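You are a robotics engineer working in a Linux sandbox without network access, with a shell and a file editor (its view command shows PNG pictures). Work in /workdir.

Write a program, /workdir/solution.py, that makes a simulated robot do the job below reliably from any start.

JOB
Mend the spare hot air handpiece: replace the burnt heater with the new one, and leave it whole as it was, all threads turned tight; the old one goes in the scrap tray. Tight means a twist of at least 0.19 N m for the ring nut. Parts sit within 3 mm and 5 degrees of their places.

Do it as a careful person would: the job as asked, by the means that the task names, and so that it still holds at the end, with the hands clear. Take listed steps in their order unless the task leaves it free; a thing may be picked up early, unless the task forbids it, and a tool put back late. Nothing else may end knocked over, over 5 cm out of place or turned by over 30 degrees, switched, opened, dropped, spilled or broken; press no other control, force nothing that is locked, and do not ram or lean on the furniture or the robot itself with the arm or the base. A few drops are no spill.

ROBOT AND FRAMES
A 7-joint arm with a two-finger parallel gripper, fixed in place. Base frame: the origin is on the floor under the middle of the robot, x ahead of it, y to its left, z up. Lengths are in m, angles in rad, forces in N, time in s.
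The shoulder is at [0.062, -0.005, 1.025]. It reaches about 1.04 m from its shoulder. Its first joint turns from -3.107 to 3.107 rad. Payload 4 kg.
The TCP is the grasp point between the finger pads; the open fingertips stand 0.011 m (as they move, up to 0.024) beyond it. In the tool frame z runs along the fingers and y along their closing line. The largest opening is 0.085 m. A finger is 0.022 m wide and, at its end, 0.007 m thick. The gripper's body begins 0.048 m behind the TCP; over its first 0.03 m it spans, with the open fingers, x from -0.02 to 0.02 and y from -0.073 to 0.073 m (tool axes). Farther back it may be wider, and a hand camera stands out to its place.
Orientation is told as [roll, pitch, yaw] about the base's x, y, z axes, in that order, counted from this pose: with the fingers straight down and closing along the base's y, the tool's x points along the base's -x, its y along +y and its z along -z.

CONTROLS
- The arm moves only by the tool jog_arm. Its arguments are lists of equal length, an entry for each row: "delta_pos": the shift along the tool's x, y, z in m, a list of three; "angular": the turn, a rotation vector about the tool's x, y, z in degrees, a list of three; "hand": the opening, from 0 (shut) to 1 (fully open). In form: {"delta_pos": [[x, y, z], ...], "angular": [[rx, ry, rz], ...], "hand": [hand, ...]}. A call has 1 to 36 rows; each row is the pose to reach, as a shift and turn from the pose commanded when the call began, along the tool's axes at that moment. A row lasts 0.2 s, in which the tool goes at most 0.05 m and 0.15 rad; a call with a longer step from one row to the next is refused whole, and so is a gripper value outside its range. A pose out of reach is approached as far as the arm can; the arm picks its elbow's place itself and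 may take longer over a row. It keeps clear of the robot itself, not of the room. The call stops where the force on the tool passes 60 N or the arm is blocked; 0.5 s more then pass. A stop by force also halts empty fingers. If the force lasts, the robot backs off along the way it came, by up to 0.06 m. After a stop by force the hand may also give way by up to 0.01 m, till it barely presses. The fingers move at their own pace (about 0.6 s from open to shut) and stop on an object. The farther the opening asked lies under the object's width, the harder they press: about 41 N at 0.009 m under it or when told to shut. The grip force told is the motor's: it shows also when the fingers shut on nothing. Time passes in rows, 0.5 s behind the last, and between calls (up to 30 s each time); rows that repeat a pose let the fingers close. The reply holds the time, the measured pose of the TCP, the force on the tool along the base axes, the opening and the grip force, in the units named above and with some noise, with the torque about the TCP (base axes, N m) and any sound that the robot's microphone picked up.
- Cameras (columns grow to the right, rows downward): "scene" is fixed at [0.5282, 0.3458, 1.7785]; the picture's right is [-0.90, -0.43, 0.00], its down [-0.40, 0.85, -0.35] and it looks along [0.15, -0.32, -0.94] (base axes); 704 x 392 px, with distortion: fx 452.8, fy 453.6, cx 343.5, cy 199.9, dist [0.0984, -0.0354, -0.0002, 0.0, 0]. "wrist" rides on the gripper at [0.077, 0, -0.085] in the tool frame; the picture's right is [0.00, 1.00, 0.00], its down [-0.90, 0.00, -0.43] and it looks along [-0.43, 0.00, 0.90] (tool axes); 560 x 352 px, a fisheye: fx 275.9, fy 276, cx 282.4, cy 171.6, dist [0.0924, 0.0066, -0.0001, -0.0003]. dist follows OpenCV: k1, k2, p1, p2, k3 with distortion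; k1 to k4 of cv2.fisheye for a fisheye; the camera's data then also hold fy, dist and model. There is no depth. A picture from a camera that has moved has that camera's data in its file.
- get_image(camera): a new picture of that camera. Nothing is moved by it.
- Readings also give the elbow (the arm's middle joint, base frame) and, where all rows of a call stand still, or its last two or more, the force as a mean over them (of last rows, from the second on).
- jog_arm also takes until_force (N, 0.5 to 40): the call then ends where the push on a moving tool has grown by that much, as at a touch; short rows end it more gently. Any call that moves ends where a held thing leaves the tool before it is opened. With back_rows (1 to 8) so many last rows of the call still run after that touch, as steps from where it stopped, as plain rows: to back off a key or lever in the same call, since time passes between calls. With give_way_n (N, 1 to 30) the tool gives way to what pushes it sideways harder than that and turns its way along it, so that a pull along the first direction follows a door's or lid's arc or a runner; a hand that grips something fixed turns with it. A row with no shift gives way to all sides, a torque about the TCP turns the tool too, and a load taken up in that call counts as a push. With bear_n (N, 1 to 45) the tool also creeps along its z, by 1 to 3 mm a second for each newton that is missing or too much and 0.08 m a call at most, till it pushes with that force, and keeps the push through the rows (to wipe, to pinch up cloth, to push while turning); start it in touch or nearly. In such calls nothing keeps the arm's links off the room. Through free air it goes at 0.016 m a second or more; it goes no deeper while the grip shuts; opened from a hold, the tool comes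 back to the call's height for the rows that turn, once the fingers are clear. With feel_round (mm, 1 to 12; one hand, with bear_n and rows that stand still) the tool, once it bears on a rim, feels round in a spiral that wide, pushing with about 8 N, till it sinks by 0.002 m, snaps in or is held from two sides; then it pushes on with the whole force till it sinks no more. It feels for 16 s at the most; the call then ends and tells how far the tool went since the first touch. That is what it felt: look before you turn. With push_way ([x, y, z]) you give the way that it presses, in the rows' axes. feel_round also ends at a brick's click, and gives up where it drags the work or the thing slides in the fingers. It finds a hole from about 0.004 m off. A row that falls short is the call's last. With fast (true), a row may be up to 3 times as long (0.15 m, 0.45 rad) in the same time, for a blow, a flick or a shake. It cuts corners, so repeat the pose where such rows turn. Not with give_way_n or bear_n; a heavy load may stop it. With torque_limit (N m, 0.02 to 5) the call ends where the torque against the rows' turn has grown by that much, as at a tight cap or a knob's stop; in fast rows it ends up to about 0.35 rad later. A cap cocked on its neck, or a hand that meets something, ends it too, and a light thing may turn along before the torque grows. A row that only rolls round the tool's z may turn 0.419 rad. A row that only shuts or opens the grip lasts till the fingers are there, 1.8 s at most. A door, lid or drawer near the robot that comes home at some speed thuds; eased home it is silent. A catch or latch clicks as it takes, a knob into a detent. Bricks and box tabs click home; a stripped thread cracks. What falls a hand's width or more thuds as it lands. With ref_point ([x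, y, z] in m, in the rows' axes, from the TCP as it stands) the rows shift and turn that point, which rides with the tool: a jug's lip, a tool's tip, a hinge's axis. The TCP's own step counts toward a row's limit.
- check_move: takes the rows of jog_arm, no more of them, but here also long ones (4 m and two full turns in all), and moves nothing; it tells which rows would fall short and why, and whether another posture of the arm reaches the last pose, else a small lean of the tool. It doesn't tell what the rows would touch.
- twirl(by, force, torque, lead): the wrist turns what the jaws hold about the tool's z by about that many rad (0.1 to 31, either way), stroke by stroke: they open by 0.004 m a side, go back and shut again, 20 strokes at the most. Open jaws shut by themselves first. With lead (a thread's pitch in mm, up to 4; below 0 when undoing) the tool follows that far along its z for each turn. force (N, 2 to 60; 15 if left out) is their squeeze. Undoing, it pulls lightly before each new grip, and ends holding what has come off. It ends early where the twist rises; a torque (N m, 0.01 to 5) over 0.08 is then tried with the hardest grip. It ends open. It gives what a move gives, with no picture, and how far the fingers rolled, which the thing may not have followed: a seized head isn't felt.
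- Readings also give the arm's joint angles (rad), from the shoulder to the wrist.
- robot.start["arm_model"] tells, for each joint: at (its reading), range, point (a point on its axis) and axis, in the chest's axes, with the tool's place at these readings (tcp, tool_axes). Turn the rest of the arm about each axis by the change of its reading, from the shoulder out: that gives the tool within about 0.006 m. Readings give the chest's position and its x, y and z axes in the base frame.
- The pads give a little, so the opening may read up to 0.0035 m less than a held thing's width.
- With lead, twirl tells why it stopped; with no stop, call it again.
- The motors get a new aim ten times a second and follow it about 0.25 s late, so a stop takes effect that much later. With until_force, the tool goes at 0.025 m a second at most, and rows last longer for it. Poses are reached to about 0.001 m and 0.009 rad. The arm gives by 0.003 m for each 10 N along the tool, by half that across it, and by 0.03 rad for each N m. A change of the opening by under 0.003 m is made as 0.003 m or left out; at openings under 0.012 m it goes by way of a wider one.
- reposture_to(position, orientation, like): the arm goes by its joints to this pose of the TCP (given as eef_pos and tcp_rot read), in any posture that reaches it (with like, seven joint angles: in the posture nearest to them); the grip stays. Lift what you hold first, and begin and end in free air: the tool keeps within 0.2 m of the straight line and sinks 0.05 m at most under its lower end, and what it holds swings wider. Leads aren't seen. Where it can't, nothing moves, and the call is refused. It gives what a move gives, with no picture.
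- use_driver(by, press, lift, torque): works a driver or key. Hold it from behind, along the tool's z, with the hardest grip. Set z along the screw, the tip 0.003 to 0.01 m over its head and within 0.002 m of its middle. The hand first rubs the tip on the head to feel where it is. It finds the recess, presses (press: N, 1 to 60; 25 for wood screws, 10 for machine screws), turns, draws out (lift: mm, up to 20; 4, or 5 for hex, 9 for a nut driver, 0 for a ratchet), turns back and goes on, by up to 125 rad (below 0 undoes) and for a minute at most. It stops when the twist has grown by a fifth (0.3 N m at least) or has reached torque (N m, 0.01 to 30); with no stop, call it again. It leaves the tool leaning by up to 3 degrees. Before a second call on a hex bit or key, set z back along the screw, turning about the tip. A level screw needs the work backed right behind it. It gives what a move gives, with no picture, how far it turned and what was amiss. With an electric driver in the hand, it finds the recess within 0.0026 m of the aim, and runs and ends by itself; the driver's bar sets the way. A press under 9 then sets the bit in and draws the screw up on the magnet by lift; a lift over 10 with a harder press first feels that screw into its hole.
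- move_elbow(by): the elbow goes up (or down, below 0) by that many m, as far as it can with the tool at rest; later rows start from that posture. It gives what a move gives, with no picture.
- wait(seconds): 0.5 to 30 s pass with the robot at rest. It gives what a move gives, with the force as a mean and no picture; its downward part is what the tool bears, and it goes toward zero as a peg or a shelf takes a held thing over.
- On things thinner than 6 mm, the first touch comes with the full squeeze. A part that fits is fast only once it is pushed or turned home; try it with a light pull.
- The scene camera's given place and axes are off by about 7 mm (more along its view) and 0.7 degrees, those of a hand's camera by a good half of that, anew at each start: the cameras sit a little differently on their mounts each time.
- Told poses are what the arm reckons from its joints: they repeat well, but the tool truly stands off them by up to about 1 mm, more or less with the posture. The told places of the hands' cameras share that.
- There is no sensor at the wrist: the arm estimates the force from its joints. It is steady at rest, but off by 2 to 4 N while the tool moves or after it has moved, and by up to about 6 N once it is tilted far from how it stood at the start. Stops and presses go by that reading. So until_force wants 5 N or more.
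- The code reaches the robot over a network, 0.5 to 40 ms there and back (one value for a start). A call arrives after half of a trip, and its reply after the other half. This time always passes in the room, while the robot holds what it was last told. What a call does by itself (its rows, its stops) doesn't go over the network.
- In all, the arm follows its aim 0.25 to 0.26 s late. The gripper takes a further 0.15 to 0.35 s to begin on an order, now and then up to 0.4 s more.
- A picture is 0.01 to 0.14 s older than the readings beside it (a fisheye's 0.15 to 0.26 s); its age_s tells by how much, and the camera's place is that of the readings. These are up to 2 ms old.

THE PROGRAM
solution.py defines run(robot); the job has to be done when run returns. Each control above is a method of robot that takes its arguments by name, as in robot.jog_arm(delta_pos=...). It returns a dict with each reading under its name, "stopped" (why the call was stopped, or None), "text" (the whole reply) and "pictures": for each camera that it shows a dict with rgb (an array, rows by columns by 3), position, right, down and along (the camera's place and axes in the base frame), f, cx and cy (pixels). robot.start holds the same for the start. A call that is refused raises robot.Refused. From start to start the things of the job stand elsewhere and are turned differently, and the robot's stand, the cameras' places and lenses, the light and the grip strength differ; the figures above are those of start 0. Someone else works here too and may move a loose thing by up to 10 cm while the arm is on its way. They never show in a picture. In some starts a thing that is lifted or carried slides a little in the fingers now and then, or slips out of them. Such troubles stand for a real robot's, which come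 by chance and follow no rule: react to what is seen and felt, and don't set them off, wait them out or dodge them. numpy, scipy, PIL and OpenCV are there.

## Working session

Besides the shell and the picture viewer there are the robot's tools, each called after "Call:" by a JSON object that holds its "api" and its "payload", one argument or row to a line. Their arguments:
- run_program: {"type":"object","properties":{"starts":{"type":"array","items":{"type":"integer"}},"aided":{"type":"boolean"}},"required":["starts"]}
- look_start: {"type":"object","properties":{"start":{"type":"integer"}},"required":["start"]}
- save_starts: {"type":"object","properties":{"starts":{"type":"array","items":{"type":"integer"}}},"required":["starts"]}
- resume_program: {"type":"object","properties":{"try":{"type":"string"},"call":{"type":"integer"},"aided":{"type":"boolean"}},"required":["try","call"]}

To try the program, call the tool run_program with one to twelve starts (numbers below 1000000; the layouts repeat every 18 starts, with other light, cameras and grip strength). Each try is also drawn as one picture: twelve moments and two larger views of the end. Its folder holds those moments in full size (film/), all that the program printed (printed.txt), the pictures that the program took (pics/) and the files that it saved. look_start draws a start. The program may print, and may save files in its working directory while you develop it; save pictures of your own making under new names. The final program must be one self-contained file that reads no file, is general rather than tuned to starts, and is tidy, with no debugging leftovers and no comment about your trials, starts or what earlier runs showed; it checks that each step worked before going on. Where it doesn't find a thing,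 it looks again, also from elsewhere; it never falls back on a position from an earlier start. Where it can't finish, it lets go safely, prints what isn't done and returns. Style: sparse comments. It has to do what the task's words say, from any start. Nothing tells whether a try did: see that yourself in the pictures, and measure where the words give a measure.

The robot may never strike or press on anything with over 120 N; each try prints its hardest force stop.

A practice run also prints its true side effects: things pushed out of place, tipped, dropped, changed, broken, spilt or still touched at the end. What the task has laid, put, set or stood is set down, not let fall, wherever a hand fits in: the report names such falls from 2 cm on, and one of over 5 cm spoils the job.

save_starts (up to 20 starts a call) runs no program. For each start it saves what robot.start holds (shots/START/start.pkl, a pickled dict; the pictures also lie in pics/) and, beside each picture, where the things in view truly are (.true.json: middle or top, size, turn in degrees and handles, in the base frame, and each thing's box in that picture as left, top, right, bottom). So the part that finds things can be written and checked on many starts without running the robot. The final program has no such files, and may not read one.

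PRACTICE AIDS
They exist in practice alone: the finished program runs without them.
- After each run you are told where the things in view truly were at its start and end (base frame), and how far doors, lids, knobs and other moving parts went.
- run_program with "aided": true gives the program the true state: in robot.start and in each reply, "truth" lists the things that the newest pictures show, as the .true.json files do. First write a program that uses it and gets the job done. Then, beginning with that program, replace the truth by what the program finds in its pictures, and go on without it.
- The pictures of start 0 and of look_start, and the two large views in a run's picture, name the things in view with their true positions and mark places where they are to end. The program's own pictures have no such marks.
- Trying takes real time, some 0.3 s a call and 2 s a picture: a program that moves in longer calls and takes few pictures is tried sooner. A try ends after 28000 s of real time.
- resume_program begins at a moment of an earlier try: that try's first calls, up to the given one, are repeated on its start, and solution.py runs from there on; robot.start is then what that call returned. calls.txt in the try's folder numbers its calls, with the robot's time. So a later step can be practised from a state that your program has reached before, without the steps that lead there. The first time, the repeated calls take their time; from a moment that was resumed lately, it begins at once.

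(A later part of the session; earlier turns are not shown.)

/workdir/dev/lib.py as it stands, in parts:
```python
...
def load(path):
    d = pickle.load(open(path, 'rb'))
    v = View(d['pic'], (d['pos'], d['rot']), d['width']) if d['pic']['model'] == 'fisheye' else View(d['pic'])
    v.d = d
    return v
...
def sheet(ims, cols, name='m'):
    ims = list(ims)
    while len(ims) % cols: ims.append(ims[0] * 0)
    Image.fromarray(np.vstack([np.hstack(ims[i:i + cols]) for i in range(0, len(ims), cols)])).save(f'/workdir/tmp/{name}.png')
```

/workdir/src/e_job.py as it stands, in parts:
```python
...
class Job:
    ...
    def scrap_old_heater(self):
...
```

```bash
cd /workdir && cat dev/dbg.py; sed -n 1,380p src/e_job.py
```

```text
import pickle, inspect
np.set_printoptions(precision=4, suppress=True, linewidth=200)
TRUTH = {}
LAST = {}
NPIC = [0]
NCALL = [0]
ARM = [None]
def out(*a):
    with open('log.txt', 'a') as f: print(*a, file=f)
def LOG(arm):
    ARM[0] = arm
    r = arm.reply
    NCALL[0] += 1
    with open('replies.txt', 'a') as f:
        print(NCALL[0], r['clock'], '>'.join(x.function for x in inspect.stack(0)[2:8][::-1] if x.function not in ('rows', 'follow', 'run', 'do', '<module>')), np.array(r['eef_pos']) * 1000, 'cmd', (arm.p * 1000).round(1), 'F', r['force'], 'M', r['moment'], r['grip_width'], r['grip_force'], 'q', r['joint angles'], 'stopped' if r['stopped'] else '', file=f)
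    q = np.array(r['joint angles']); c = joints(arm.pos, arm.rot, arm.flip)
    if c is not None and np.abs(q - c).max() > LAST.get('dq', 0.25) + 0.1:
        LAST['dq'] = np.abs(q - c).max(); out('   posture', r['clock'], q, c)
    for x in r['text'].split('\n'):
        k = x.split(':')[0]
        if k not in ('clock', 'eef_pos', 'tcp_rot', 'force', 'moment', 'grip_width', 'grip_force', 'joint angles', 'elbow', 'chest position', 'chest axes', 'mean force') and not x.startswith('joints allow') and 'as much as was asked' not in x and 'by the amount asked' not in x and x.strip():
            out('   !!', r['clock'], x[:200], r['eef_pos'], r['grip_width'])
def SAVE(arm, reply, picture):
    TRUTH.clear(); TRUTH.update({t['name']: t for t in reply.get('truth') or []})
    NPIC[0] += 1; NCALL[0] += 1
    name = inspect.stack()[2].function
    h = arm.hold
    pickle.dump({'pic': picture, 'pos': arm.pos, 'rot': arm.rot, 'truth': dict(TRUTH), 'mount': arm.mount, 'width': arm.width, 'clock': arm.reply['clock'], 'hold': h and (h.part.name, h.foot, h.axis)}, open(f'{NPIC[0]:02d}_{name}.pkl', 'wb'))
    mine = {'barrel': ('steel barrel', 'heat guard', 'ring nut', 'air nozzle'), 'sleeve': ('mica sleeve', 'air guide'), 'heater': ('new heater', 'burnt heater')}
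    for n, t in TRUTH.items():
        if 'centre' not in t: continue
        c = np.array(t['centre'])
        if h and n in mine[h.part.name] and np.linalg.norm(c - arm.pos) < 0.09 and (n != 'new heater' or 'burnt heater' not in TRUTH or np.linalg.norm(c - arm.pos) < np.linalg.norm(TRUTH['burnt heater']['centre'] - arm.pos)):
            if n in ('steel barrel', 'mica sleeve', 'new heater', 'burnt heater'):
                e = arm.rot.T @ (c - arm.pos) - h.foot - h.axis * {'barrel': 0.051, 'sleeve': 0.0315, 'heater': 0.034}[h.part.name]
                e = np.array([e @ h.axis, e[1], e @ np.cross(h.axis, [0, 1, 0])]) * 1000
                dt = t['tilt'] - np.degrees(np.arccos(np.clip((arm.rot @ h.axis)[2], -1, 1)))
                say('SLID' if np.abs(e).max() > 1.8 or abs(dt) > 1.2 else 'held', name, n, e.round(1), 'tilt', round(dt, 1), arm.width)
            LAST.pop(n, None)
            continue
        if n in LAST and np.linalg.norm(c - LAST[n][0]) > 0.007 and not any(n in v for k, v in mine.items() if k == LAST.get('held')):
            say('MOVED', n, LAST[n], c, t['tilt'])
        LAST[n] = (c, NPIC[0])
    LAST['held'] = h and h.part.name
def say(*a):
    out(f'[{ARM[0].reply["clock"] if ARM[0] else 0:6.1f}|{NPIC[0]:02d}]', *[round(float(x), 4) if isinstance(x, (float, np.floating)) else x for x in a])
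def truth(*names):
    return '; '.join(f"{n} {t['centre']} {t['tilt']}" for n, t in TRUTH.items() if 'centre' in t and any(k in n for k in names) and n not in ('leaflet', 'heater stand', 'blue tape gun'))

def KEEP(job, name):
    d = {k: v for k, v in job.__dict__.items() if k in ('middle', 'angle', 'work', 'arc', 'undone', 'nut_top', 'tray')}; d['views'] = [v.__dict__ if k == 2 else None for k, v in enumerate(job.views)]
    h = job.arm.hold
    if name != 'nut' or 1: pickle.dump(dict(job=d, heater=job.heater and tuple(job.heater), parked={k.name: v for k, v in job.parked.items()}, bare=job.bench.bare, corner=job.bench.grid.corner, posts=job.bench.posts,
                     arm={k: getattr(job.arm, k) for k in ('p', 'R', 'opening', 'heater_fast', 'mount')}, hold=h and dict(h.__dict__, part=h.part.name), call=NCALL[0]), open(f'state_{name}.pk', 'wb'))
    say('KEEP', name, 'call', NCALL[0])
def RESTORE(robot, path):
    s = pickle.load(open(path, 'rb')); job = Job(robot); parts = {p.name: p for p in (BARREL, SLEEVE, HEATER)}
    job.__dict__.update(s['job']); job.arm.__dict__.update(s['arm']); job.heater = s['heater'] and Lying(*s['heater'])
    if 'views' in s['job']:
        v = View.__new__(View); v.__dict__.update(job.views[2]); job.views = [v] * 3
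    job.parked = {parts[k]: v for k, v in s['parked'].items()}
    job.bench = Bench(job.middle); job.bench.grid.xy += s['corner'] - job.bench.grid.corner; job.bench.grid.corner = s['corner']
    job.bench.bare, job.bench.posts = s['bare'], s['posts']; job.bench.update()
    if s['hold']:
        job.arm.hold = Hold.__new__(Hold); job.arm.hold.__dict__.update(s['hold'], part=parts[s['hold']['part']])
    NCALL[0] = s['call']
    return job


# ---------------------------------------------------------------- the job

class Hold:
    """A part in the fingers: its foot, and the way up along it, in the tool's axes."""

    def __init__(self, part, foot, axis, width=0.0, doubt=0.0005):
        self.part, self.foot, self.axis, self.width, self.doubt = part, foot, axis, width, doubt

    @classmethod
    def planned(cls, part):
        axis = np.array([np.sin(part.tilt), 0, -np.cos(part.tilt)])
        return cls(part, part.reach * UP - part.grip * axis, axis)

    tilt = property(lambda self: np.arctan2(self.axis[0], -self.axis[2]))

    def upright(self, foot, azimuth):
        """The tool's pose when the part stands on `foot`."""
        R = side(azimuth, self.tilt)
        return foot - R @ self.foot, R

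    def points(self):
        part = self.part
        return cylinder(self.foot, self.axis, part.radius, -0.01 if part is BARREL else 0, part.length, 5)


class Hunt:
    """What is known of where a held part must be lowered to meet its opening. A part slides in the fingers mostly
    towards the hand or away from it."""

    def __init__(self, middle, azimuth, doubt):
        self.middle, self.axes = middle, np.array([heading(azimuth), heading(azimuth + np.pi / 2)])
        self.spots = np.stack(np.mgrid[-80:81, -30:31], axis=-1) * 1e-4
        kinds = (0.6, (doubt, 0.0004)), (0.35, (3.5 * doubt, 0.0004)), (0.05, (0.002, 0.001))
        self.chance = sum(share / np.prod(spread) * np.exp(-0.5 * np.sum((self.spots / spread) ** 2, axis=-1))
                          for share, spread in kinds)

    def likeliest(self):
        return self.middle + self.spots.reshape(-1, 2)[ndimage.gaussian_filter(self.chance, 3.5).argmax()] @ self.axes

    def within(self, foot, radius):
        return special.expit((radius - np.linalg.norm(self.spots - self.axes @ (foot - self.middle), axis=-1)) / 0.00017)

    def passed(self, foot, play):
        self.chance *= 0.002 + self.within(foot, play + 0.0007)

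    def missed(self, foot, play):
        self.chance = ndimage.gaussian_filter(self.chance * (1 - 0.9 * self.within(foot, play)), 1)


def persist(attempt, times=3):
    """Try something again when a part slips from the fingers."""
    for _ in range(times - 1):
        try:
            return attempt()
        except Slipped as slip:
            print(f'Trying again: {slip}.')
            say('SLIPPED', slip)  # dbg
    return attempt()


def stand_off(pose, by=0.07):
    p, R = pose
    return p - by * unit(level(R[:, 2], 0)), R


def way_up(pose, flip):
    poses = [pose]
    while poses[-1][0][2] < 1.08 and leeway([raised(poses[-1], 0.03)], flip) > -0.03:
        poses.append(raised(poses[-1], 0.03))
    return poses


class Job:
    def __init__(self, robot):
        self.arm = Arm(robot)
        self.parked = {}

    # ------------------------------------------------------------ getting about

    def clearance(self, poses):
        hold = self.arm.hold
        return self.bench.clearance(poses, self.arm.opening, load=hold and hold.points())

    def route(self, start, goal, flip):
        """The lowest way up, across and down that is clear and within reach."""
        (p0, R0), (p1, R1) = start, goal
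        for z in np.arange(min(p0[2], p1[2]), 1.2, 0.02):
            a, b = (level(p0, max(z, p0[2])), R0), (level(p1, max(z, p1[2])), R1)
            if self.clearance([a] + between(a, b, 0.015)) > 0.01:
                path = [pose for leg in ((start, a), (a, b), (b, goal)) for pose in between(*leg)]
                if leeway(path, flip) > -0.05:
                    return path
        return None

    def travel(self, p, R, flip):
        """Go to a pose; `flip` is the sign of the sixth joint there. If need be the way leads up and by the joints."""
        arm = self.arm
        for lean in (0, 0.12, 0.25, 0.4, 0.6):
            path = self.route(arm.pose, (p, R), flip) if arm.flip == flip else None
            if path:
                return arm.follow(path)
            out, back = way_up(arm.pose, arm.flip), way_up((p, R), flip)[::-1]
            first, last = joints(*out[-1], arm.flip), joints(*back[0], flip)
            if first is None or last is None:
                break
            leave, arrive = first - lean * np.eye(7)[1], last - lean * np.eye(7)[1]
            near, far = (leave, leave) if arm.flip == flip else [
                np.array([(first[0] + last[0]) / 2, 0.1, 0, 1.72, -np.pi / 2, 0.45 * sign, (first[6] + last[6]) / 2])
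                for sign in (arm.flip, flip)]
            before, after = by_joints(first, leave, near), by_joints(far, arrive, last)
            if self.clearance(before + after) > min(0.03, self.clearance([out[-1], back[0]]) - 0.003):
                arm.follow(out + before)
                if arm.flip == flip or arm.swing(far):
                    return arm.follow(between(arm.pose, after[0]) + after[1:] + back[1:])
        raise Failure('the arm finds no way to where it has to go')

    # ------------------------------------------------------------ looking round

    def view_from(self, target, azimuth, tilt, distance, flip):
        self.travel(*looking_at(target, azimuth, tilt, distance), flip)
        return self.arm.look()

    def search(self, name, find, near):
        """Look from above at the bench about `near`, from one side after the other, till `find` sees the thing."""
        for target in (near, (near + self.middle) / 2, 0.75 * near + 0.25 * level(SHOULDER, near[2])):
            for turned, tilt, distance in ((180, 15, 0.36), (125, 5, 0.38), (235, 5, 0.38)):
                pose = looking_at(target, bearing(target - SHOULDER) + rad(turned), rad(tilt), distance, rad(8))
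                if leeway([pose], 1) > 0.05 and self.clearance([pose]) > 0.03:
                    self.travel(*pose, 1)
                    found = find(self.arm.look())
                    say('search', name, found)  # dbg
                    if found:
                        return found
        raise Failure(f'the {name} is not to be seen')

    def first_look(self):
        """A picture of the scene, and the place of the handpiece's foot plate in it."""
        arm, grid = self.arm, Grid([0.5, 0], 0.75, 0.005)
        scene = View(arm.reply['pictures']['scene'])
        found = find_plate([scene], grid)
        for azimuth in (0.0, -0.8, 0.8):
            if found is None and arm.swing(np.array([azimuth, 0, 0, 1.4, 0, 1.3, 0])):
                scene = arm.look('scene')
                found = find_plate([scene], grid) or find_plate([arm.look()], grid)
        if found is None:
            raise Failure('the handpiece is not to be seen')
        return scene, found[0]

    def survey(self):
        arm = self.arm
        scene, middle = self.first_look()
        az = bearing(middle - SHOULDER)
        out, left = heading(az), heading(az + np.pi / 2)
        self.bench = Bench(middle)
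        overview = middle + 0.07 * left + 0.02 * out, az + np.pi, rad(25), 0.43
        any(arm.swing(q) for q in (joints(*looking_at(*overview), 1), np.array([az, 0.2, 0, 1.4, 0, 1.3, 0])))
        views = [self.view_from(*overview, 1),
                 self.view_from(middle - 0.03 * left - 0.09 * out, az + rad(130), rad(5), 0.42, 1)]
        closer, angle = find_plate(views, Grid(middle, 0.15, 0.002)) or find_plate([scene], Grid(middle, 0.15, 0.002))
        self.map(scene, middle, views, closer)
        for more in (0, 12):
            views[2:] = [self.view_from(level(closer, z), az + rad(turned + more), rad(tilt), distance, -1) for
                         z, turned, tilt, distance in ((0.84, 125, 65, 0.26), (0.86, 105, 70, 0.19), (0.86, 150, 70, 0.19))]
            self.middle, self.angle, arm.mount, agreement = fit_handpiece(views, closer, angle + rad([0, 90]), 0.1)
            say('handpiece', self.middle, arm.mount, agreement, truth('nut', 'new heater', 'tray'))  # dbg
            if agreement > 0.55:
                break
        else:
            raise Failure('the handpiece does not look as expected')
        self.views = [view.remount(arm.mount) for view in views]
        self.map(scene, middle, views, self.middle)
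        self.work = bearing(self.middle - SHOULDER) + rad(125)
        self.heater = next(filter(None, (self.heater_in(view, self.middle, 0.45) for view in views[:2] + [scene])), None)
        self.tray = find_tray(views[:2] + [scene], Grid(self.middle, 0.45, 0.004))
        say('heater', self.heater, 'tray', self.tray)  # dbg

    def map(self, scene, plate, views, middle):
        scene.p = scene.told[0] + middle - plate
        self.bench = Bench(middle)
        for view in views + [scene]:
            view.cover(cylinder(middle, UP, 0.03 if view is scene else 0.022, 0.02, 0.23))
            self.bench.add(view)
        self.bench.update()
        self.bench.post('clamp', middle, 0.062, 0.78)
        self.bench.post('handpiece', middle, 0.024, 0.975)

    def heater_in(self, view, near, within):
        grid, bench = Grid(near, within, 0.002 if within > 0.15 else 0.001), self.bench
        return find_heater(view, grid, ((bench.height < BENCH + 0.04) & (bench.from_edge > 0))[bench.grid.index(grid.xy)])

    def stump(self, top):
        """Note how high the handpiece now stands."""
        self.bench.post('handpiece', self.middle, 0.024, top)

    # ------------------------------------------------------------ the ring nut

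    def at_nut(self, azimuth, z):
        R = side(azimuth, rad(65))
        return level(self.middle, z) - 0.004 * R[:, 2], R

    def nut_arc(self):
        """The azimuths between which the hand can go round the nut."""
        def fits(azimuth):
            pose = self.at_nut(azimuth, NUT_Z)
            return leeway([pose, stand_off(pose)], -1) > 0.06 and self.bench.clearance([pose], 0.06, False) > 0

        self.stump(BENCH)
        low = high = self.work
        for _ in range(20):
            if high - low < rad(89) and fits(high + rad(5)):
                high += rad(5)
            if high - low < rad(89) and fits(low - rad(5)):
                low -= rad(5)
        self.stump(0.975)
        if high - low < rad(29):
            raise Failure('the hand has no room to turn the ring nut')
        return low, high

    def round_nut(self, end, z):
        """Rows that take the hand round the nut from where it is, to the azimuth `end` and the height `z`."""
        arm = self.arm
        way, start = wrap(bearing(-arm.R[:, 2]) - end), (arm.p + 0.004 * arm.R[:, 2])[2]
        n = int(abs(way) / 0.145) + 1
        return [self.at_nut(end + way * (1 - k / n), start + (z - start) * k / n) for k in range(1, n + 1)]

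    def reach_nut(self, azimuth, z, squeeze):
        arm, pose = self.arm, self.at_nut(azimuth, z)
        arm.fingers(0.066)
        self.travel(*stand_off(pose), -1)
        arm.move(*pose, step=0.02)
        arm.fingers(squeeze)
        self.check_nut()

    def regrip_nut(self, azimuth, z, squeeze):
        arm = self.arm
        rows = [arm.pose] + self.round_nut(azimuth, z)
        arm.follow(rows + rows[-1:] * 2, [0.056] * (len(rows) + 1) + [squeeze])
        self.check_nut()

    def check_nut(self):
        if abs(self.arm.width - NUT_WIDTH) > 0.004:
            raise Failure('the fingers did not close on the ring nut')

    def leave_nut(self, z):
        arm = self.arm
        arm.fingers(0.066)
        arm.follow(self.round_nut(self.work, z))
        arm.move(*stand_off(arm.pose), step=0.02)

    def undo_nut(self):
        arm = self.arm
        low, high = self.arc = self.nut_arc()
        say('arc', np.degrees(low - self.work) + 125, np.degrees(high - self.work) + 125)  # dbg
        self.reach_nut(low, NUT_Z, 0.0)
        self.undone, grips = 0.0, []
        while self.undone < 12 * np.pi:
            self.undone += high - low
            self.nut_top = NUT_Z + min(PITCH * self.undone / (2 * np.pi), 0.007)
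            grips.append((arm.pos, arm.rot))
            arm.follow(self.round_nut(high, self.nut_top))
            grips.append((arm.pos, arm.rot))
            if len(grips) in (2, 6, 14):
                self.centre_on(grips[-8:])
            if self.undone > 5.6 * np.pi:
                before = arm.pos[2]
                arm.shift(0.005 * UP)
                risen = arm.pos[2] - before
                arm.shift(-0.005 * UP)
                say('undone', self.undone / 2 / np.pi, 'risen', risen, arm.reply['grip_force'])  # dbg
                if risen > 0.003:
                    self.centre_on(grips[-16:])
                    arm.mount = fit_handpiece(self.views, self.middle, [self.angle], 0.00003)[2]
                    say('mount', arm.mount)  # dbg
                    return self.leave_nut(self.nut_top)
            self.regrip_nut(low, self.nut_top, 0.0)
        raise Failure('the ring nut does not come off')

    def centre_on(self, grips):
        """Closed fingers draw the hand's middle plane onto the axis, so the axis is where these planes meet."""
        across = np.array([R[:2, 1] for _, R in grips])
        offsets = [R[:, 1] @ (p - level(self.middle, p[2])) for p, R in grips]
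        shift = np.linalg.solve(across.T @ across + 0.05 * np.eye(2), across.T @ offsets)
        self.middle = self.middle + level(shift, 0)
        say('centre', self.middle, shift * 1000)  # dbg

    def do_up_nut(self):
        arm = self.arm
        low, high = self.arc
        self.reach_nut(high, self.nut_top, 0.0)
        # With a moderate grip the pads slip long before the thread can strip.
        squeeze = 0.0 if arm.reply['grip_force'] < 30 else NUT_WIDTH - 0.004
        done, held, loose, z = 0.0, 0, [], self.nut_top
        for stroke in range(int((self.undone + 3 * np.pi) / (high - low)) + 6):
            if stroke in (3, 4):
                loose.append(self.nut_twist(high, z))
            elif stroke > 4 and done > self.undone - np.pi:
                held += self.nut_twist(high, z) - np.mean(loose) > 0.28
                say('twist', LAST['tw'] - np.mean(loose))  # dbg
                if held == 2:
                    return self.leave_nut(z)
            z = max(self.nut_top - PITCH * (done + high - low) / (2 * np.pi), NUT_Z) - (0.002 if done < np.pi else 0.0005)
            stopped = arm.rows(self.round_nut(low, z), torque_limit=0.55)
            done += wrap(high - bearing(-arm.R[:, 2]))
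            say('done', done / 2 / np.pi, stopped and 'stopped', arm.reply['moment'][2], np.degrees(rotvec(arm.rot @ arm.R.T)[2]), arm.reply['grip_force'], arm.pos[2])  # dbg
            self.regrip_nut(high, z, squeeze)
        raise Failure('the ring nut does not come tight')

    def nut_twist(self, azimuth, z):
        """The twist over a few degrees of turning, told by the moment and by how far the arm gives."""
        arm = self.arm
        felt = []
        for k in range(1, 6):
            arm.follow([self.at_nut(azimuth - rad(1.5 * k), z)] * 2)
            felt.append((arm.reply['moment'][2], rotvec(arm.rot @ arm.R.T)[2] / 0.03))
        say('holds', np.array(felt).T.round(2).tolist()); LAST['tw'] = np.mean(felt[1:])  # dbg
        return np.mean(felt[1:])

    # ------------------------------------------------------------ upright parts

    def close_on(self, part, foot, axis, doubt=0.0005):
        """Shut the fingers on a part; they draw it into their middle plane. Tells whether they have it."""
        arm = self.arm
        arm.fingers(min(part.width + 0.005, arm.opening), part.squeeze, part.squeeze)
        if abs(arm.width - part.width + 0.0006) > 0.002:
            arm.fingers(part.width + 0.012)
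            return False
        flat = np.array([1, 0, 1])
        arm.hold = Hold(part, arm.rot.T @ (foot - arm.pos) * flat, unit(arm.rot.T @ axis * flat), arm.width, doubt)
        return True

    def take(self, part, foot, azimuth, doubt=0.0005):
        """Take hold of a standing part from the side."""
        arm, pose = self.arm, Hold.planned(part).upright(foot, azimuth)
        arm.fingers(0.06)
        self.travel(*stand_off(pose), -1)
        arm.settle(*pose)
        if not self.close_on(part, foot, UP, doubt):
            arm.move(*stand_off(pose), step=0.02)
            raise Slipped(f'the fingers did not close on the {part.name}')
        arm.look()  # dbg

    def lift_clear(self, line):
        """Lift the held part until its foot is clear of the handpiece."""
        arm = self.arm
        top = arm.hold.part.rims[0][0]
        if arm.plumb(line, arm.foot[2] + 0.012, 0.003) or arm.plumb(line, top + 0.024, 0.008):
            raise Failure(f'the {arm.hold.part.name} is stuck')
        self.stump(top)

    def draw_off(self, part):
        def attempt():
            self.take(part, level(self.middle, part.seat), self.work)
            self.lift_clear(self.middle)
            self.arm.look()  # dbg

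        persist(attempt)

    def open_up(self):
        self.undo_nut()
        KEEP(self, 'nut')  # dbg
        for part in (BARREL, SLEEVE):
            self.draw_off(part)
            self.park()

    def stance(self, part, spot):
        """An azimuth from which the hand can get at the part standing on `spot`, or None."""
        for turned in (125, 115, 135, 105, 145, 95, 155, 85, 165, 75):
            azimuth = bearing(spot - SHOULDER) + rad(turned)
            pose = Hold.planned(part).upright(spot, azimuth)
            poses = [pose, stand_off(pose, 0.035), stand_off(pose)]
            if leeway(poses, -1) > 0.12 and self.bench.clearance(poses, 0.06) > 0.002:
                return azimuth
        return None

    def free_places(self, need):
        """Places with `need` of room round them, out of the way of the work; the best first."""
        bench, way = self.bench, heading(self.work)
        room = bench.room()
```

```bash
cd /workdir && sed -n 381,760p src/e_job.py
```

```text
        places = []
        for xy in self.middle[:2] + np.mgrid[-0.3:0.301:0.02, -0.3:0.301:0.02].reshape(2, -1).T:
            spot, cell = level(xy, BENCH), bench.grid.index(xy)
            offset = spot - self.middle
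            from_hand = np.linalg.norm(offset - way * np.clip(offset @ way, 0, 0.45))
            from_heater = apart(spot, self.heater.middle) if self.heater else 1.0
            if room[cell] > need and bench.from_edge[cell] > 0.05:
                places.append((min(room[cell], 0.07) + min(bench.from_edge[cell], 0.11) + 0.6 * min(from_heater, 0.2)
                               - 0.45 * np.linalg.norm(offset) - (min(from_hand, from_heater) < 0.115), spot))
        return [spot for _, spot in sorted(places, key=lambda place: -place[0])]

    def let_go(self):
        arm = self.arm
        width, arm.hold = arm.hold.part.width, None
        arm.fingers(width + 0.006, 0.06)
        arm.move(*stand_off(arm.pose), step=0.02)

    def park(self):
        """Stand the held part on the bench."""
        arm, part = self.arm, self.arm.hold.part
        for spot in self.free_places(0.04):
            azimuth = self.stance(part, spot)
            if azimuth is not None and self.route(arm.pose, arm.hold.upright(spot + 0.025 * UP, azimuth), -1):
                break
        else:
            raise Failure(f'there is no free place for the {part.name}')
        say('park', spot, np.degrees(azimuth - bearing(spot - SHOULDER)))  # dbg
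        self.travel(*arm.hold.upright(spot + 0.025 * UP, azimuth), -1)
        arm.look()  # dbg
        foot = arm.lower(spot, BENCH - 0.01)
        say('stands', foot, arm.foot, arm.reply['force'])  # dbg
        foot = level(arm.foot, BENCH)
        self.let_go()
        self.parked[part] = (foot, azimuth)
        self.bench.post(part.name, foot, part.radius + 0.002, BENCH + part.length)
        seen, score = find_standing(arm.look(), part, foot, 0.03)
        say('parked', (seen - foot) * 1000, score, truth(part.name))  # dbg

    def fetch(self, part):
        """Take a parked part up again, wherever it stands by now."""
        arm = self.arm
        (foot, azimuth), doubt = self.parked[part], 0.0005
        arm.fingers(0.06)
        for rise in (0.13, 0, 0, 0):
            self.travel(*raised(stand_off(Hold.planned(part).upright(foot, azimuth), 0.07 + rise / 2), rise), -1)
            seen, score = find_standing(arm.look(), part, foot, 0.14)
            say('fetch', part.name, rise, (seen - foot) * 1000, score, truth(part.name))  # dbg
            if score < 0.55:
                seen = self.search(part.name, lambda view: next(
                    ((at,) for at, shown in [find_standing(view, part, foot, 0.2)] if shown > 0.5), None), foot)[0]
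            elif apart(seen, foot) < (0.015 if rise else 0.006):
                if rise:
                    continue
                off = (seen - foot) @ heading(azimuth)
                if abs(off) > 0.0022 or doubt > 0.0005:
                    foot, doubt = foot + off * heading(azimuth), 0.0009
                break
            self.bench.post(part.name)
            foot, azimuth, doubt = seen, self.stance(part, seen), 0.0015
            self.bench.post(part.name, foot, part.radius + 0.002, BENCH + part.length)
            if azimuth is None:
                raise Failure(f'the hand cannot get at the {part.name}')
        self.take(part, foot, azimuth, doubt)
        arm.shift(0.02 * UP, 0.008)
        self.bench.post(part.name)

    def hover(self):
        """Bring the held part over the handpiece. Gives the search for its opening."""
        arm, hold = self.arm, self.arm.hold
        self.travel(*hold.upright(level(self.middle, hold.part.rims[0][0] + 0.028), self.work), -1)
        arm.look()  # dbg
        return Hunt(self.middle, self.work, hold.doubt)

    def land(self, hunt, z):
        """Lower the held part from the height `z` where the opening is likeliest. Gives where it comes to rest."""
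        arm, hold, spot = self.arm, self.arm.hold, hunt.likeliest()
        arm.settle(level(spot, z), side(self.work, hold.tilt), hold.foot)
        foot = arm.lower(spot, hold.part.seat - 0.006)
        say('hop', (hunt.axes @ (spot - self.middle) * 1000).round(2), foot is not None and np.r_[hunt.axes @ (foot - self.middle), foot[2]] * 1000, arm.heater_fast)  # dbg
        return foot

    def slide_on(self):
        """Lower the held sleeve or barrel to its seat, lifting it a little and trying again wherever it lands on
        a rim. Tells whether it got home."""
        arm, part = self.arm, self.arm.hold.part
        hunt, rims, z = self.hover(), list(part.rims), part.rims[0][0] + 0.014
        for _ in range(14):
            foot = self.land(hunt, z)
            if foot is None:
                break
            while rims and foot[2] < rims[0][0] - 0.0045:
                hunt.passed(foot, rims.pop(0)[1])
            if not rims and foot[2] < part.seat + 0.006:
                arm.settle(level(hunt.likeliest(), foot[2] + 0.0007), side(self.work, arm.hold.tilt), arm.hold.foot)
                return True
            hunt.missed(foot, rims[0][1] if rims else 0.0005)
            z = foot[2] + 0.0025
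            arm.shift(0.003 * UP)
        self.lift_clear(arm.foot)
        return False

    def put_back(self, part):
        """Tells whether the parked part went home with the heater still fast; else it is parked again."""
        persist(lambda: self.fetch(part))
        try:
            home = self.slide_on()
        except Slipped as slip:
            print(f'Feeling for it in the handpiece: {slip}.')
            say('SLIPPED', slip)  # dbg
            self.take(part, level(self.middle, part.seat), self.work)
            home = True
        if home:
            self.let_go()
            self.stump(part.seat + part.length + 0.003)
            self.arm.look()  # dbg
            say('back', truth(part.name, 'guide', 'new heater'))  # dbg
            if self.arm.heater_fast:
                return True
            self.draw_off(part)
        self.park()
        return False

    def close_up(self):
        for _ in range(5):
            if not self.arm.heater_fast:
                self.fit_new_heater(in_socket=True)
            elif self.put_back(SLEEVE):
                KEEP(self, 'sleeve')  # dbg
                if self.put_back(BARREL) or (self.arm.heater_fast and self.put_back(BARREL)):
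                    KEEP(self, 'barrel')  # dbg
                    return
                self.draw_off(SLEEVE)
                self.park()
        raise Failure('the sleeve and the barrel do not go on' if self.arm.heater_fast else 'the heater does not snap in')

    def reassemble(self):
        arm, before = self.arm, self.views[2]
        for again in (False, True):
            if again:
                self.open_up()
            self.close_up()
            self.do_up_nut()
            self.travel(*before.tool, -1)
            rise = nut_height(arm.look(), self.middle) - nut_height(before.remount(arm.mount), self.middle)
            say('end', rise, arm.heater_fast, truth(''))  # dbg
            if arm.heater_fast and rise < 0.0018:
                return
        raise Failure('the ring nut stands too high' if arm.heater_fast else 'the new heater has come loose')

    # ------------------------------------------------------------ heaters

    def lying_pose(self, middle, directions):
        """A pose that lays the held heater down with its middle there, as nearly level as may be."""
        hold = self.arm.hold
        for slope, roll in sorted(((s, r) for s in (0, 6, 12, 18) for r in (0, -8, 8)), key=lambda o: np.hypot(*o)):
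            for angle in directions:
                axis = sloping(angle, RESTING + rad(slope))
                R = lying(axis, hold.tilt, rad(roll))
                pose = middle + 0.009 * UP - R @ (hold.foot + hold.axis * HEATER.length / 2), R
                poses = [raised(pose, by) for by in (0, 0.04, 0.08)]
                if leeway(poses, 1) > 0.06 and self.bench.clearance(poses, 0.03, False) > 0:
                    return pose
        return None

    def lay(self, pose):
        arm = self.arm
        arm.move(*raised(pose, 0.016), step=0.015)
        arm.lower(arm.foot, arm.foot[2] - 0.026)
        say('laid', arm.pos - pose[0])  # dbg
        arm.hold = None
        arm.fingers(arm.width + 0.005, 0.03)
        arm.move(*raised(pose, 0.08), step=0.015)

    def scrap_old_heater(self):
        arm = self.arm
        KEEP(self, 'open')  # dbg
        self.draw_off(HEATER)
        near = self.middle
        for _ in range(4):
            near, angle = self.tray or self.search(
                'scrap tray', lambda view: find_tray([view], Grid(near, 0.25, 0.003)), near)
            inward = bearing(SHOULDER - near)
            pose = self.lying_pose(near + 0.004 * UP, sorted(
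                inward + rad(np.arange(-180, 180, 15)), key=lambda a: abs(wrap(a - inward)) + 2 * abs(np.sin(a - angle))))
            if pose is None:
                raise Failure('the hand cannot reach into the scrap tray')
            self.travel(*raised(pose, 0.08), 1)
            shown = tray_shows(arm.look(), near, angle)
            say('tray', near, shown, truth('tray'))  # dbg
            self.tray = None
            if shown > 0.66:
                self.lay(pose)
                self.bench.post('tray', near, 0.075, BENCH + 0.032)
                arm.look()  # dbg
                say('laid', truth('heater', 'tray'))  # dbg
                return
        raise Failure('the scrap tray does not stay in its place')

    def heater_grip(self, heater, views=(), spoilt=()):
        """The best pose and opening for taking the lying heater, and where along it."""
        tip, grid = heater.middle - heater.axis * HEATER.length / 2, Grid(heater.middle, 0.08, 0.001)
        bare = np.max([grid.plan(view, 'bench', BENCH) for view in views] or [np.ones((grid.n, grid.n))], axis=0)
        options = []
        for opening, tilt, roll, along in product((0.027, 0.0205), range(65, 121, 5), range(-20, 21, 5),
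                                                  (0.027, 0.035, 0.041, 0.047, 0.053, 0.059, 0.065)):
            R = lying(heater.axis, rad(tilt), rad(roll))
            p = tip + along * heater.axis - 0.012 * R[:, 2]
            fingers = tool_points(opening)[0]
            p = p + R[:, 2] * max(0, BENCH + 0.001 - p[2] - (fingers @ R[2]).min()) / R[2, 2]
            beside = fingers[abs(fingers[:, 1]) > 0.0115] @ R.T + p
            in_way = 1 - bare[grid.index(beside[beside[:, 2] < BENCH + 0.03])]
            options.append((abs(tilt - 85) + 2 * abs(roll) + 600 * abs(along - 0.041) + 15 * (opening < 0.025)
                            + 60 * (tilt > 95 or along < 0.034) + 60 * np.sum(in_way ** 2) + 200 * (along in spoilt),
                            (p, R), opening, along, (tilt, roll, np.sum(in_way ** 2))))
        for _, (p, R), opening, along, o in sorted(options, key=lambda option: option[0]):
            poses = [(p - back * R[:, 2], R) for back in (0, 0.03, 0.06)]
            if leeway(poses, 1) > 0 and self.bench.clearance(poses, opening, False) > 0:
                say('grip', o, opening, along)  # dbg
                return (p, R), opening, along
        raise Failure('the hand cannot get at the new heater')

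    def study_heater(self):
        """Find the new heater and look at it closely from two places. Gives these views."""
        arm, near = self.arm, self.heater.middle if self.heater else self.middle
        for _ in range(4):
            heater = self.heater or self.search('new heater', lambda view: self.heater_in(view, near, 0.3), near)
            near, ((p, R), _, _) = heater.middle, self.heater_grip(heater)
            away = np.sign((p - self.middle) @ R[:, 1])
            arm.fingers(0.06)
            views = []
            for offsets in (((-0.02, 0), (0, 0)), [(x, y * away) for y in (0.05, -0.05, 0.03, -0.03) for x in (-0.02, 0)]):
                poses = [(p + R @ [x, y, -back], R) for x, y in offsets for back in (0.07, 0.06, 0.09, 0.12)]
                pose = next((pose for pose in poses if leeway([pose], 1) > 0 and self.clearance([pose]) > 0.005), None)
                if pose:
                    self.travel(*pose, 1)
                    views.append(arm.look())
            self.heater = next(filter(None, (self.heater_in(view, near, 0.14) for view in views[::-1])), None)
            say('study', self.heater, truth('new heater'))  # dbg
            if self.heater and apart(self.heater.middle, near) < 0.02 and self.heater.axis @ heater.axis > 0.9:
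                flat, free = [fit_heater(views, *self.heater[:2], lies, (9, 6, 4, 2)) for lies in (True, False)]
                say('fits', flat, free)  # dbg
                leans = len(views) > 1 and free.middle[2] > flat.middle[2] + 0.005 and free.agreement > flat.agreement + 0.1
                self.heater = free if leans else flat
                if self.heater.agreement > 0.4:
                    return views
        raise Failure('the new heater cannot be made out')

    def pick_heater(self):
        """Take up the new heater. Tells whether it is held well enough to go into its socket."""
        arm, spoilt = self.arm, []
        for _ in range(5):
            views = self.study_heater()
            (p, R), opening, along = self.heater_grip(self.heater, views, spoilt)
            middle, axis, _ = self.heater
            self.travel(p - 0.05 * R[:, 2], R, 1)
            arm.fingers(opening)
            arm.settle(p - 0.032 * R[:, 2], R)
            arm.touch(arm.p + 0.032 * R[:, 2], 7)
            say('at heater', (arm.pos - p) * 1000, arm.reply['force'])  # dbg
            if arm.pos[2] < p[2] + 0.003 and self.close_on(HEATER, middle - axis * HEATER.length / 2, axis, 0.001):
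                arm.look()  # dbg
                arm.shift(-0.06 * R[:, 2], 0.012)
                arm.look()  # dbg
                hold = arm.hold
                from_foot = -hold.foot @ hold.axis
                depth = finger_tip(arm.width) - (hold.foot + from_foot * hold.axis)[2]
                say('hold', from_foot, depth, np.degrees(hold.tilt))  # dbg
                return middle[2] < BENCH + 0.012 and hold.tilt < rad(97) and 0.032 < from_foot < 0.06 and depth > 0.004
            spoilt.append(along)
            arm.move(p - 0.06 * R[:, 2], R, 0.012)
        raise Failure('the fingers did not close on the new heater')

    def lay_aside(self):
        """Lay the held heater on a free place, turned so that it is easy to take."""
        arm = self.arm
        self.heater = None
        for spot in sorted(self.free_places(0.06)[:60], key=lambda spot: abs(apart(spot, SHOULDER) - 0.5)):
            pose = self.lying_pose(spot, bearing(spot - SHOULDER) + rad(np.array([125, 90, 160, -125, -90])))
            if pose:
                self.travel(*raised(pose, 0.06), 1)
                self.heater = Lying(spot + 0.009 * UP, pose[1] @ arm.hold.axis, 1.0)
                return self.lay(pose)
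        raise Failure('there is no free place for the heater')

    def press_heater(self):
        """Tells whether the held heater snaps in when it is pressed down."""
        arm = self.arm
        for force in (24, 32):
            if not arm.heater_fast:
                arm.touch(arm.p - 0.02 * UP, force, 0.002)
                say('pressed', (arm.foot - level(self.middle, HEATER.seat)) * 1000, arm.heater_fast)  # dbg
        return arm.heater_fast

    def plug_in(self):
        """Feel for the socket with the held heater, and press wherever its pin sinks below the rim."""
        arm, (rim, play) = self.arm, HEATER.rims[0]
        hunt, z, sunk, presses = self.hover(), rim + 0.014, rim - 0.0015, 0
        for _ in range(20):
            foot = self.land(hunt, z)
            if foot is None or presses == 3:
                break
            if arm.heater_fast or foot[2] < sunk:
                if self.press_heater():
                    return
                sunk, presses = foot[2] - 0.002, presses + 1
            sunk = max(sunk, foot[2] - 0.004)
            hunt.missed(foot, play)
            z = max(foot[2] + 0.0025, min(foot[2], rim) + 0.0095)
            arm.shift((z - arm.foot[2]) * UP, 0.008)

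    def fit_new_heater(self, in_socket=False):
        arm = self.arm
        KEEP(self, 'scrapped')  # dbg
        for k in range(8):
            try:
                if in_socket and k == 0:
                    self.take(HEATER, level(self.middle, HEATER.seat), self.work)
                    self.press_heater()
                elif self.pick_heater():
                    self.plug_in()
                else:
                    self.lay_aside()
                    continue
                self.heater = None
                if arm.heater_fast:
                    self.let_go()
                    KEEP(self, 'heater')  # dbg
                    return self.stump(HEATER.seat + HEATER.length)
                self.lift_clear(arm.foot)
                self.lay_aside()
            except Slipped as slip:
                print(f'Looking for it again: {slip}.')
                say('SLIPPED', slip)  # dbg
                self.heater = None
        raise Failure('the new heater does not go into its socket')

    def give_up(self):
        """Set down what the hand holds, and take the hand away."""
        arm = self.arm
        if arm.hold:
            try:
                if apart(arm.foot, self.middle) < 0.02 and arm.foot[2] < arm.hold.part.rims[0][0]:
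                    self.let_go()
                elif arm.hold.part is HEATER:
                    self.lay_aside()
                else:
                    self.park()
            except Failure:
                if arm.hold:
                    arm.lower(arm.foot, BENCH - 0.01)
        arm.hold = None
        arm.fingers(min(max(arm.width + 0.012, arm.opening), FULL_OPEN))
        if arm.pos[2] < 1.0:
            arm.touch(arm.p - 0.06 * arm.R[:, 2], 12)


def run(robot):
    job = Job(robot)
    steps = [('find the handpiece', job.survey), ('take it apart', job.open_up),
             ('put the burnt heater in the scrap tray', job.scrap_old_heater), ('fit the new heater', job.fit_new_heater),
             ('put the handpiece together and tighten the ring nut', job.reassemble)]
    try:
        while steps:
            steps[0][1]()
            steps.pop(0)
        print('Done: the heater is replaced and the ring nut is tight.')
    except Exception as failure:
        print(f'Stopped: {failure}. Not done: {"; ".join(name for name, _ in steps)}.')
        import traceback; say('FAIL', traceback.format_exc()); job.arm.look(); job.arm.look('scene')  # dbg
        try:
            job.give_up()
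        except Exception as failure:
            print(f'The hand could not be taken clear: {failure}.')
```

```bash
cd /workdir && for s in 105 110 102 111 108; do echo "== $s"; grep -E "\] done|twist" runs/034_start$s/log.txt | tail -14 | cut -c1-120; done; grep -h "\] parked" runs/03[034]_*/log.txt | sed -E 's/.*\] ([0-9.]+) (steel|mica).*/\1 \2/' | sort -n | awk '{print $1,$2}' | (head -8; echo ...; tail -3); ls runs/034_start105 | head -70
```

```text
== 105
[ 490.6|32] done 2.8889 None -0.31 0.2301 17.0 0.8521
[ 499.9|32] twist -0.0721
[ 502.8|32] done 3.1111 None 0.11 0.4757 17.1 0.8513
[ 511.9|32] twist 0.2324
[ 514.4|32] done 3.3333 None 0.04 0.9742 16.8 0.852
[ 523.8|32] twist 0.3011
[ 526.3|32] done 3.5556 None 0.02 0.8192 17.4 0.8514
[ 535.3|32] twist 0.2425
[ 537.8|32] done 3.7778 None -0.17 0.7452 17.3 0.852
[ 547.4|32] twist 0.2147
[ 549.8|32] done 4.0 None -0.17 0.7452 17.1 0.8518
[ 559.1|32] twist 0.2779
[ 562.4|32] done 4.2222 None -0.02 0.6769 17.1 0.852
[ 572.0|32] twist 0.3847
== 110
[ 460.7|32] done 1.875 None -0.02 0.1242 19.6 0.8519
[ 468.8|32] done 2.0833 None -0.15 0.0618 18.5 0.8526
[ 477.9|32] done 2.2917 None -0.14 0.0204 18.9 0.851
[ 486.3|32] done 2.5 None 0.07 0.1137 19.0 0.8532
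[ 494.0|32] done 2.7083 None 0.13 -0.094 19.0 0.8502
[ 503.1|32] twist -0.0253
[ 505.6|32] done 2.9167 None -0.04 0.1244 19.0 0.8506
[ 514.6|32] twist 0.1855
[ 517.0|32] done 3.125 None 0.51 1.0144 18.6 0.8507
[ 526.2|32] twist 0.3306
[ 528.6|32] done 3.3333 None 0.49 0.9518 18.2 0.8504
[ 537.8|32] twist 0.1561
[ 539.8|32] done 3.4795 stopped -0.04 0.0 19.5 0.8503
[ 548.8|32] twist 0.3884
== 102
[ 439.6|32] done 1.6528 None -0.06 -0.2195 20.8 0.8533
[ 447.3|32] done 1.8889 None 0.0 0.0314 16.3 0.8521
[ 455.2|32] done 2.125 None 0.07 0.103 16.6 0.8516
[ 463.4|32] done 2.3605 stopped 0.33 0.0 16.6 0.8518
[ 470.9|32] done 2.5967 None 0.12 0.1008 20.5 0.8509
[ 480.4|32] twist -0.125
[ 483.2|32] done 2.8328 None 0.0 -0.0171 20.6 0.8503
[ 493.0|32] twist 0.0376
[ 495.9|32] done 3.0571 stopped -0.01 0.0 22.3 0.8503
[ 505.4|32] twist 0.2673
[ 508.0|32] done 3.2932 None 0.28 0.717 22.0 0.8511
[ 517.8|32] twist 0.4354
[ 520.9|32] done 3.5293 None 0.32 0.2066 18.3 0.8507
[ 530.3|32] twist 0.3162
== 111
[ 445.8|32] done 1.4583 None 0.12 0.0124 27.8 0.8541
[ 453.4|32] done 1.6667 None 0.19 0.1217 28.1 0.8529
[ 461.1|32] done 1.875 None 0.31 0.1022 27.1 0.8524
[ 468.7|32] done 2.0833 None 0.12 0.0644 27.4 0.852
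[ 476.3|32] done 2.2917 None 0.2 -0.1792 27.8 0.8515
[ 484.0|32] done 2.5 None -0.01 -0.0609 27.8 0.8511
[ 491.6|32] done 2.7083 None 0.31 0.0537 27.3 0.8509
[ 501.6|32] twist -0.0224
[ 504.9|32] done 2.9167 None 0.17 0.0502 27.8 0.8501
[ 515.3|32] twist 0.0017
[ 517.3|32] done 3.0471 stopped -0.02 0.0 28.0 0.8508
[ 526.2|32] twist 0.9031
[ 528.6|32] done 3.2554 None 0.4 1.2642 27.5 0.8503
[ 537.9|32] twist 0.9329
== 108
[ 478.2|40] done 1.0 None -0.01 -0.1545 17.3 0.8526
[ 490.6|40] done 1.25 None -0.06 -0.0095 17.4 0.8533
[ 498.6|40] done 1.5 None 0.08 0.1051 17.7 0.8537
[ 506.4|40] done 1.75 None -0.1 0.1516 16.7 0.8527
[ 514.5|40] done 2.0 None -0.18 -0.2333 17.4 0.8525
[ 522.5|40] done 2.25 None -0.22 -0.2602 21.0 0.8516
[ 530.5|40] done 2.5 None -0.17 -0.3067 20.5 0.851
[ 540.2|40] twist -0.1958
[ 543.0|40] done 2.75 None -0.29 -0.1547 17.2 0.8505
[ 552.8|40] twist -0.0622
[ 555.5|40] done 3.0 None 0.15 0.5795 18.0 0.8504
[ 566.0|40] twist 0.4969
[ 569.5|40] done 3.25 None 0.34 0.1157 19.7 0.85
[ 579.3|40] twist 0.5206
0.8166 steel
0.8297 steel
0.834 steel
0.8347 steel
0.8416 steel
0.8537 steel
0.855 steel
0.8565 steel
...
01_view_from.pkl
02_view_from.pkl
03_view_from.pkl
04_view_from.pkl
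05_view_from.pkl
06_take.pkl
07_attempt.pkl
08_park.pkl
09_park.pkl
10_take.pkl
11_attempt.pkl
12_park.pkl
13_park.pkl
14_take.pkl
15_attempt.pkl
16_scrap_old_heater.pkl
17_scrap_old_heater.pkl
18_study_heater.pkl
19_study_heater.pkl
20_pick_heater.pkl
21_pick_heater.pkl
22_hover.pkl
23_fetch.pkl
24_fetch.pkl
25_take.pkl
26_hover.pkl
27_put_back.pkl
28_fetch.pkl
29_fetch.pkl
30_take.pkl
31_hover.pkl
32_put_back.pkl
33_reassemble.pkl
calls.txt
film
film.png
log.txt
pics
printed.txt
replies.txt
solution.py
state_barrel.pk
state_heater.pk
state_nut.pk
state_open.pk
state_scrapped.pk
state_sleeve.pk
```

```bash
cd /workdir && cat dev/mont.py dev/lib.py dev/sub.py | head -80; ls runs/03[034]_*/*scrap_old_heater.pkl | wc -l
```

```text
import sys,pickle,numpy as np,cv2
from PIL import Image
# usage: mont.py out run scale cols names...
out,run,sc,cols=sys.argv[1],sys.argv[2],float(sys.argv[3]),int(sys.argv[4])
ims=[]
for n in sys.argv[5:]:
    im=np.array(Image.open(f'{run}/{n}').convert('RGB')) if n.endswith('.png') else pickle.load(open(f'{run}/{n}.pkl','rb'))['pic']['rgb']
    im=cv2.resize(im,(int(560*sc),int(352*sc)),interpolation=cv2.INTER_CUBIC); cv2.putText(im,n[-22:],(4,14),0,0.5,(255,0,0),1); ims.append(im)
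while len(ims)%cols: ims.append(ims[0]*0)
Image.fromarray(np.vstack([np.hstack(ims[i:i+cols]) for i in range(0,len(ims),cols)])).save(f'tmp/{out}.png')
import pickle, glob, sys, time
from PIL import Image
for f in ['a_geom','b_view','b2_fit','c_map']:
    exec(open(f'/workdir/src/{f}.py').read())
np.set_printoptions(precision=4, suppress=True, linewidth=170)
def load(path):
    d = pickle.load(open(path, 'rb'))
    v = View(d['pic'], (d['pos'], d['rot']), d['width']) if d['pic']['model'] == 'fisheye' else View(d['pic'])
    v.d = d
    return v
def draw(view, sets, sc=2):
    im = cv2.resize(view.rgb, None, fx=sc, fy=sc, interpolation=cv2.INTER_CUBIC)
    for uv, col in sets:
        for u in np.reshape(uv, (-1, 2)):
            if np.all(np.abs(u) < 5000): cv2.circle(im, tuple(np.int32(np.rint(((u + 0.5) * sc - 0.5) * 16))), 16, col, -1, cv2.LINE_AA, 4)
    return im
def sheet(ims, cols, name='m'):
    ims = list(ims)
    while len(ims) % cols: ims.append(ims[0] * 0)
    Image.fromarray(np.vstack([np.hstack(ims[i:i + cols]) for i in range(0, len(ims), cols)])).save(f'/workdir/tmp/{name}.png')
def sub(path, *pairs):
    s=open(path).read()
    for a,b in pairs:
        assert s.count(a)==1,(path,a,s.count(a))
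        s=s.replace(a,b)
    open(path,'w').write(s)
def between(path, a, b, new):
    s=open(path).read(); i=s.index(a); j=s.index(b,i)
    open(path,'w').write(s[:i]+new+s[j:])
72
```

```bash
cd /workdir && cat > dev/tray2.py <<'E'
exec(open('dev/lib.py').read())
ims=[]
for d in sorted(glob.glob('runs/034_*'))[:6]:
    fs=sorted(glob.glob(d+'/*scrap_old_heater.pkl'))
    for f in fs[-2:]:
        ims.append(cv2.resize(load(f).rgb,None,fx=0.75,fy=0.75))
sheet(ims,4)
E
python3 dev/tray2.py
```

```text
(no output)
```

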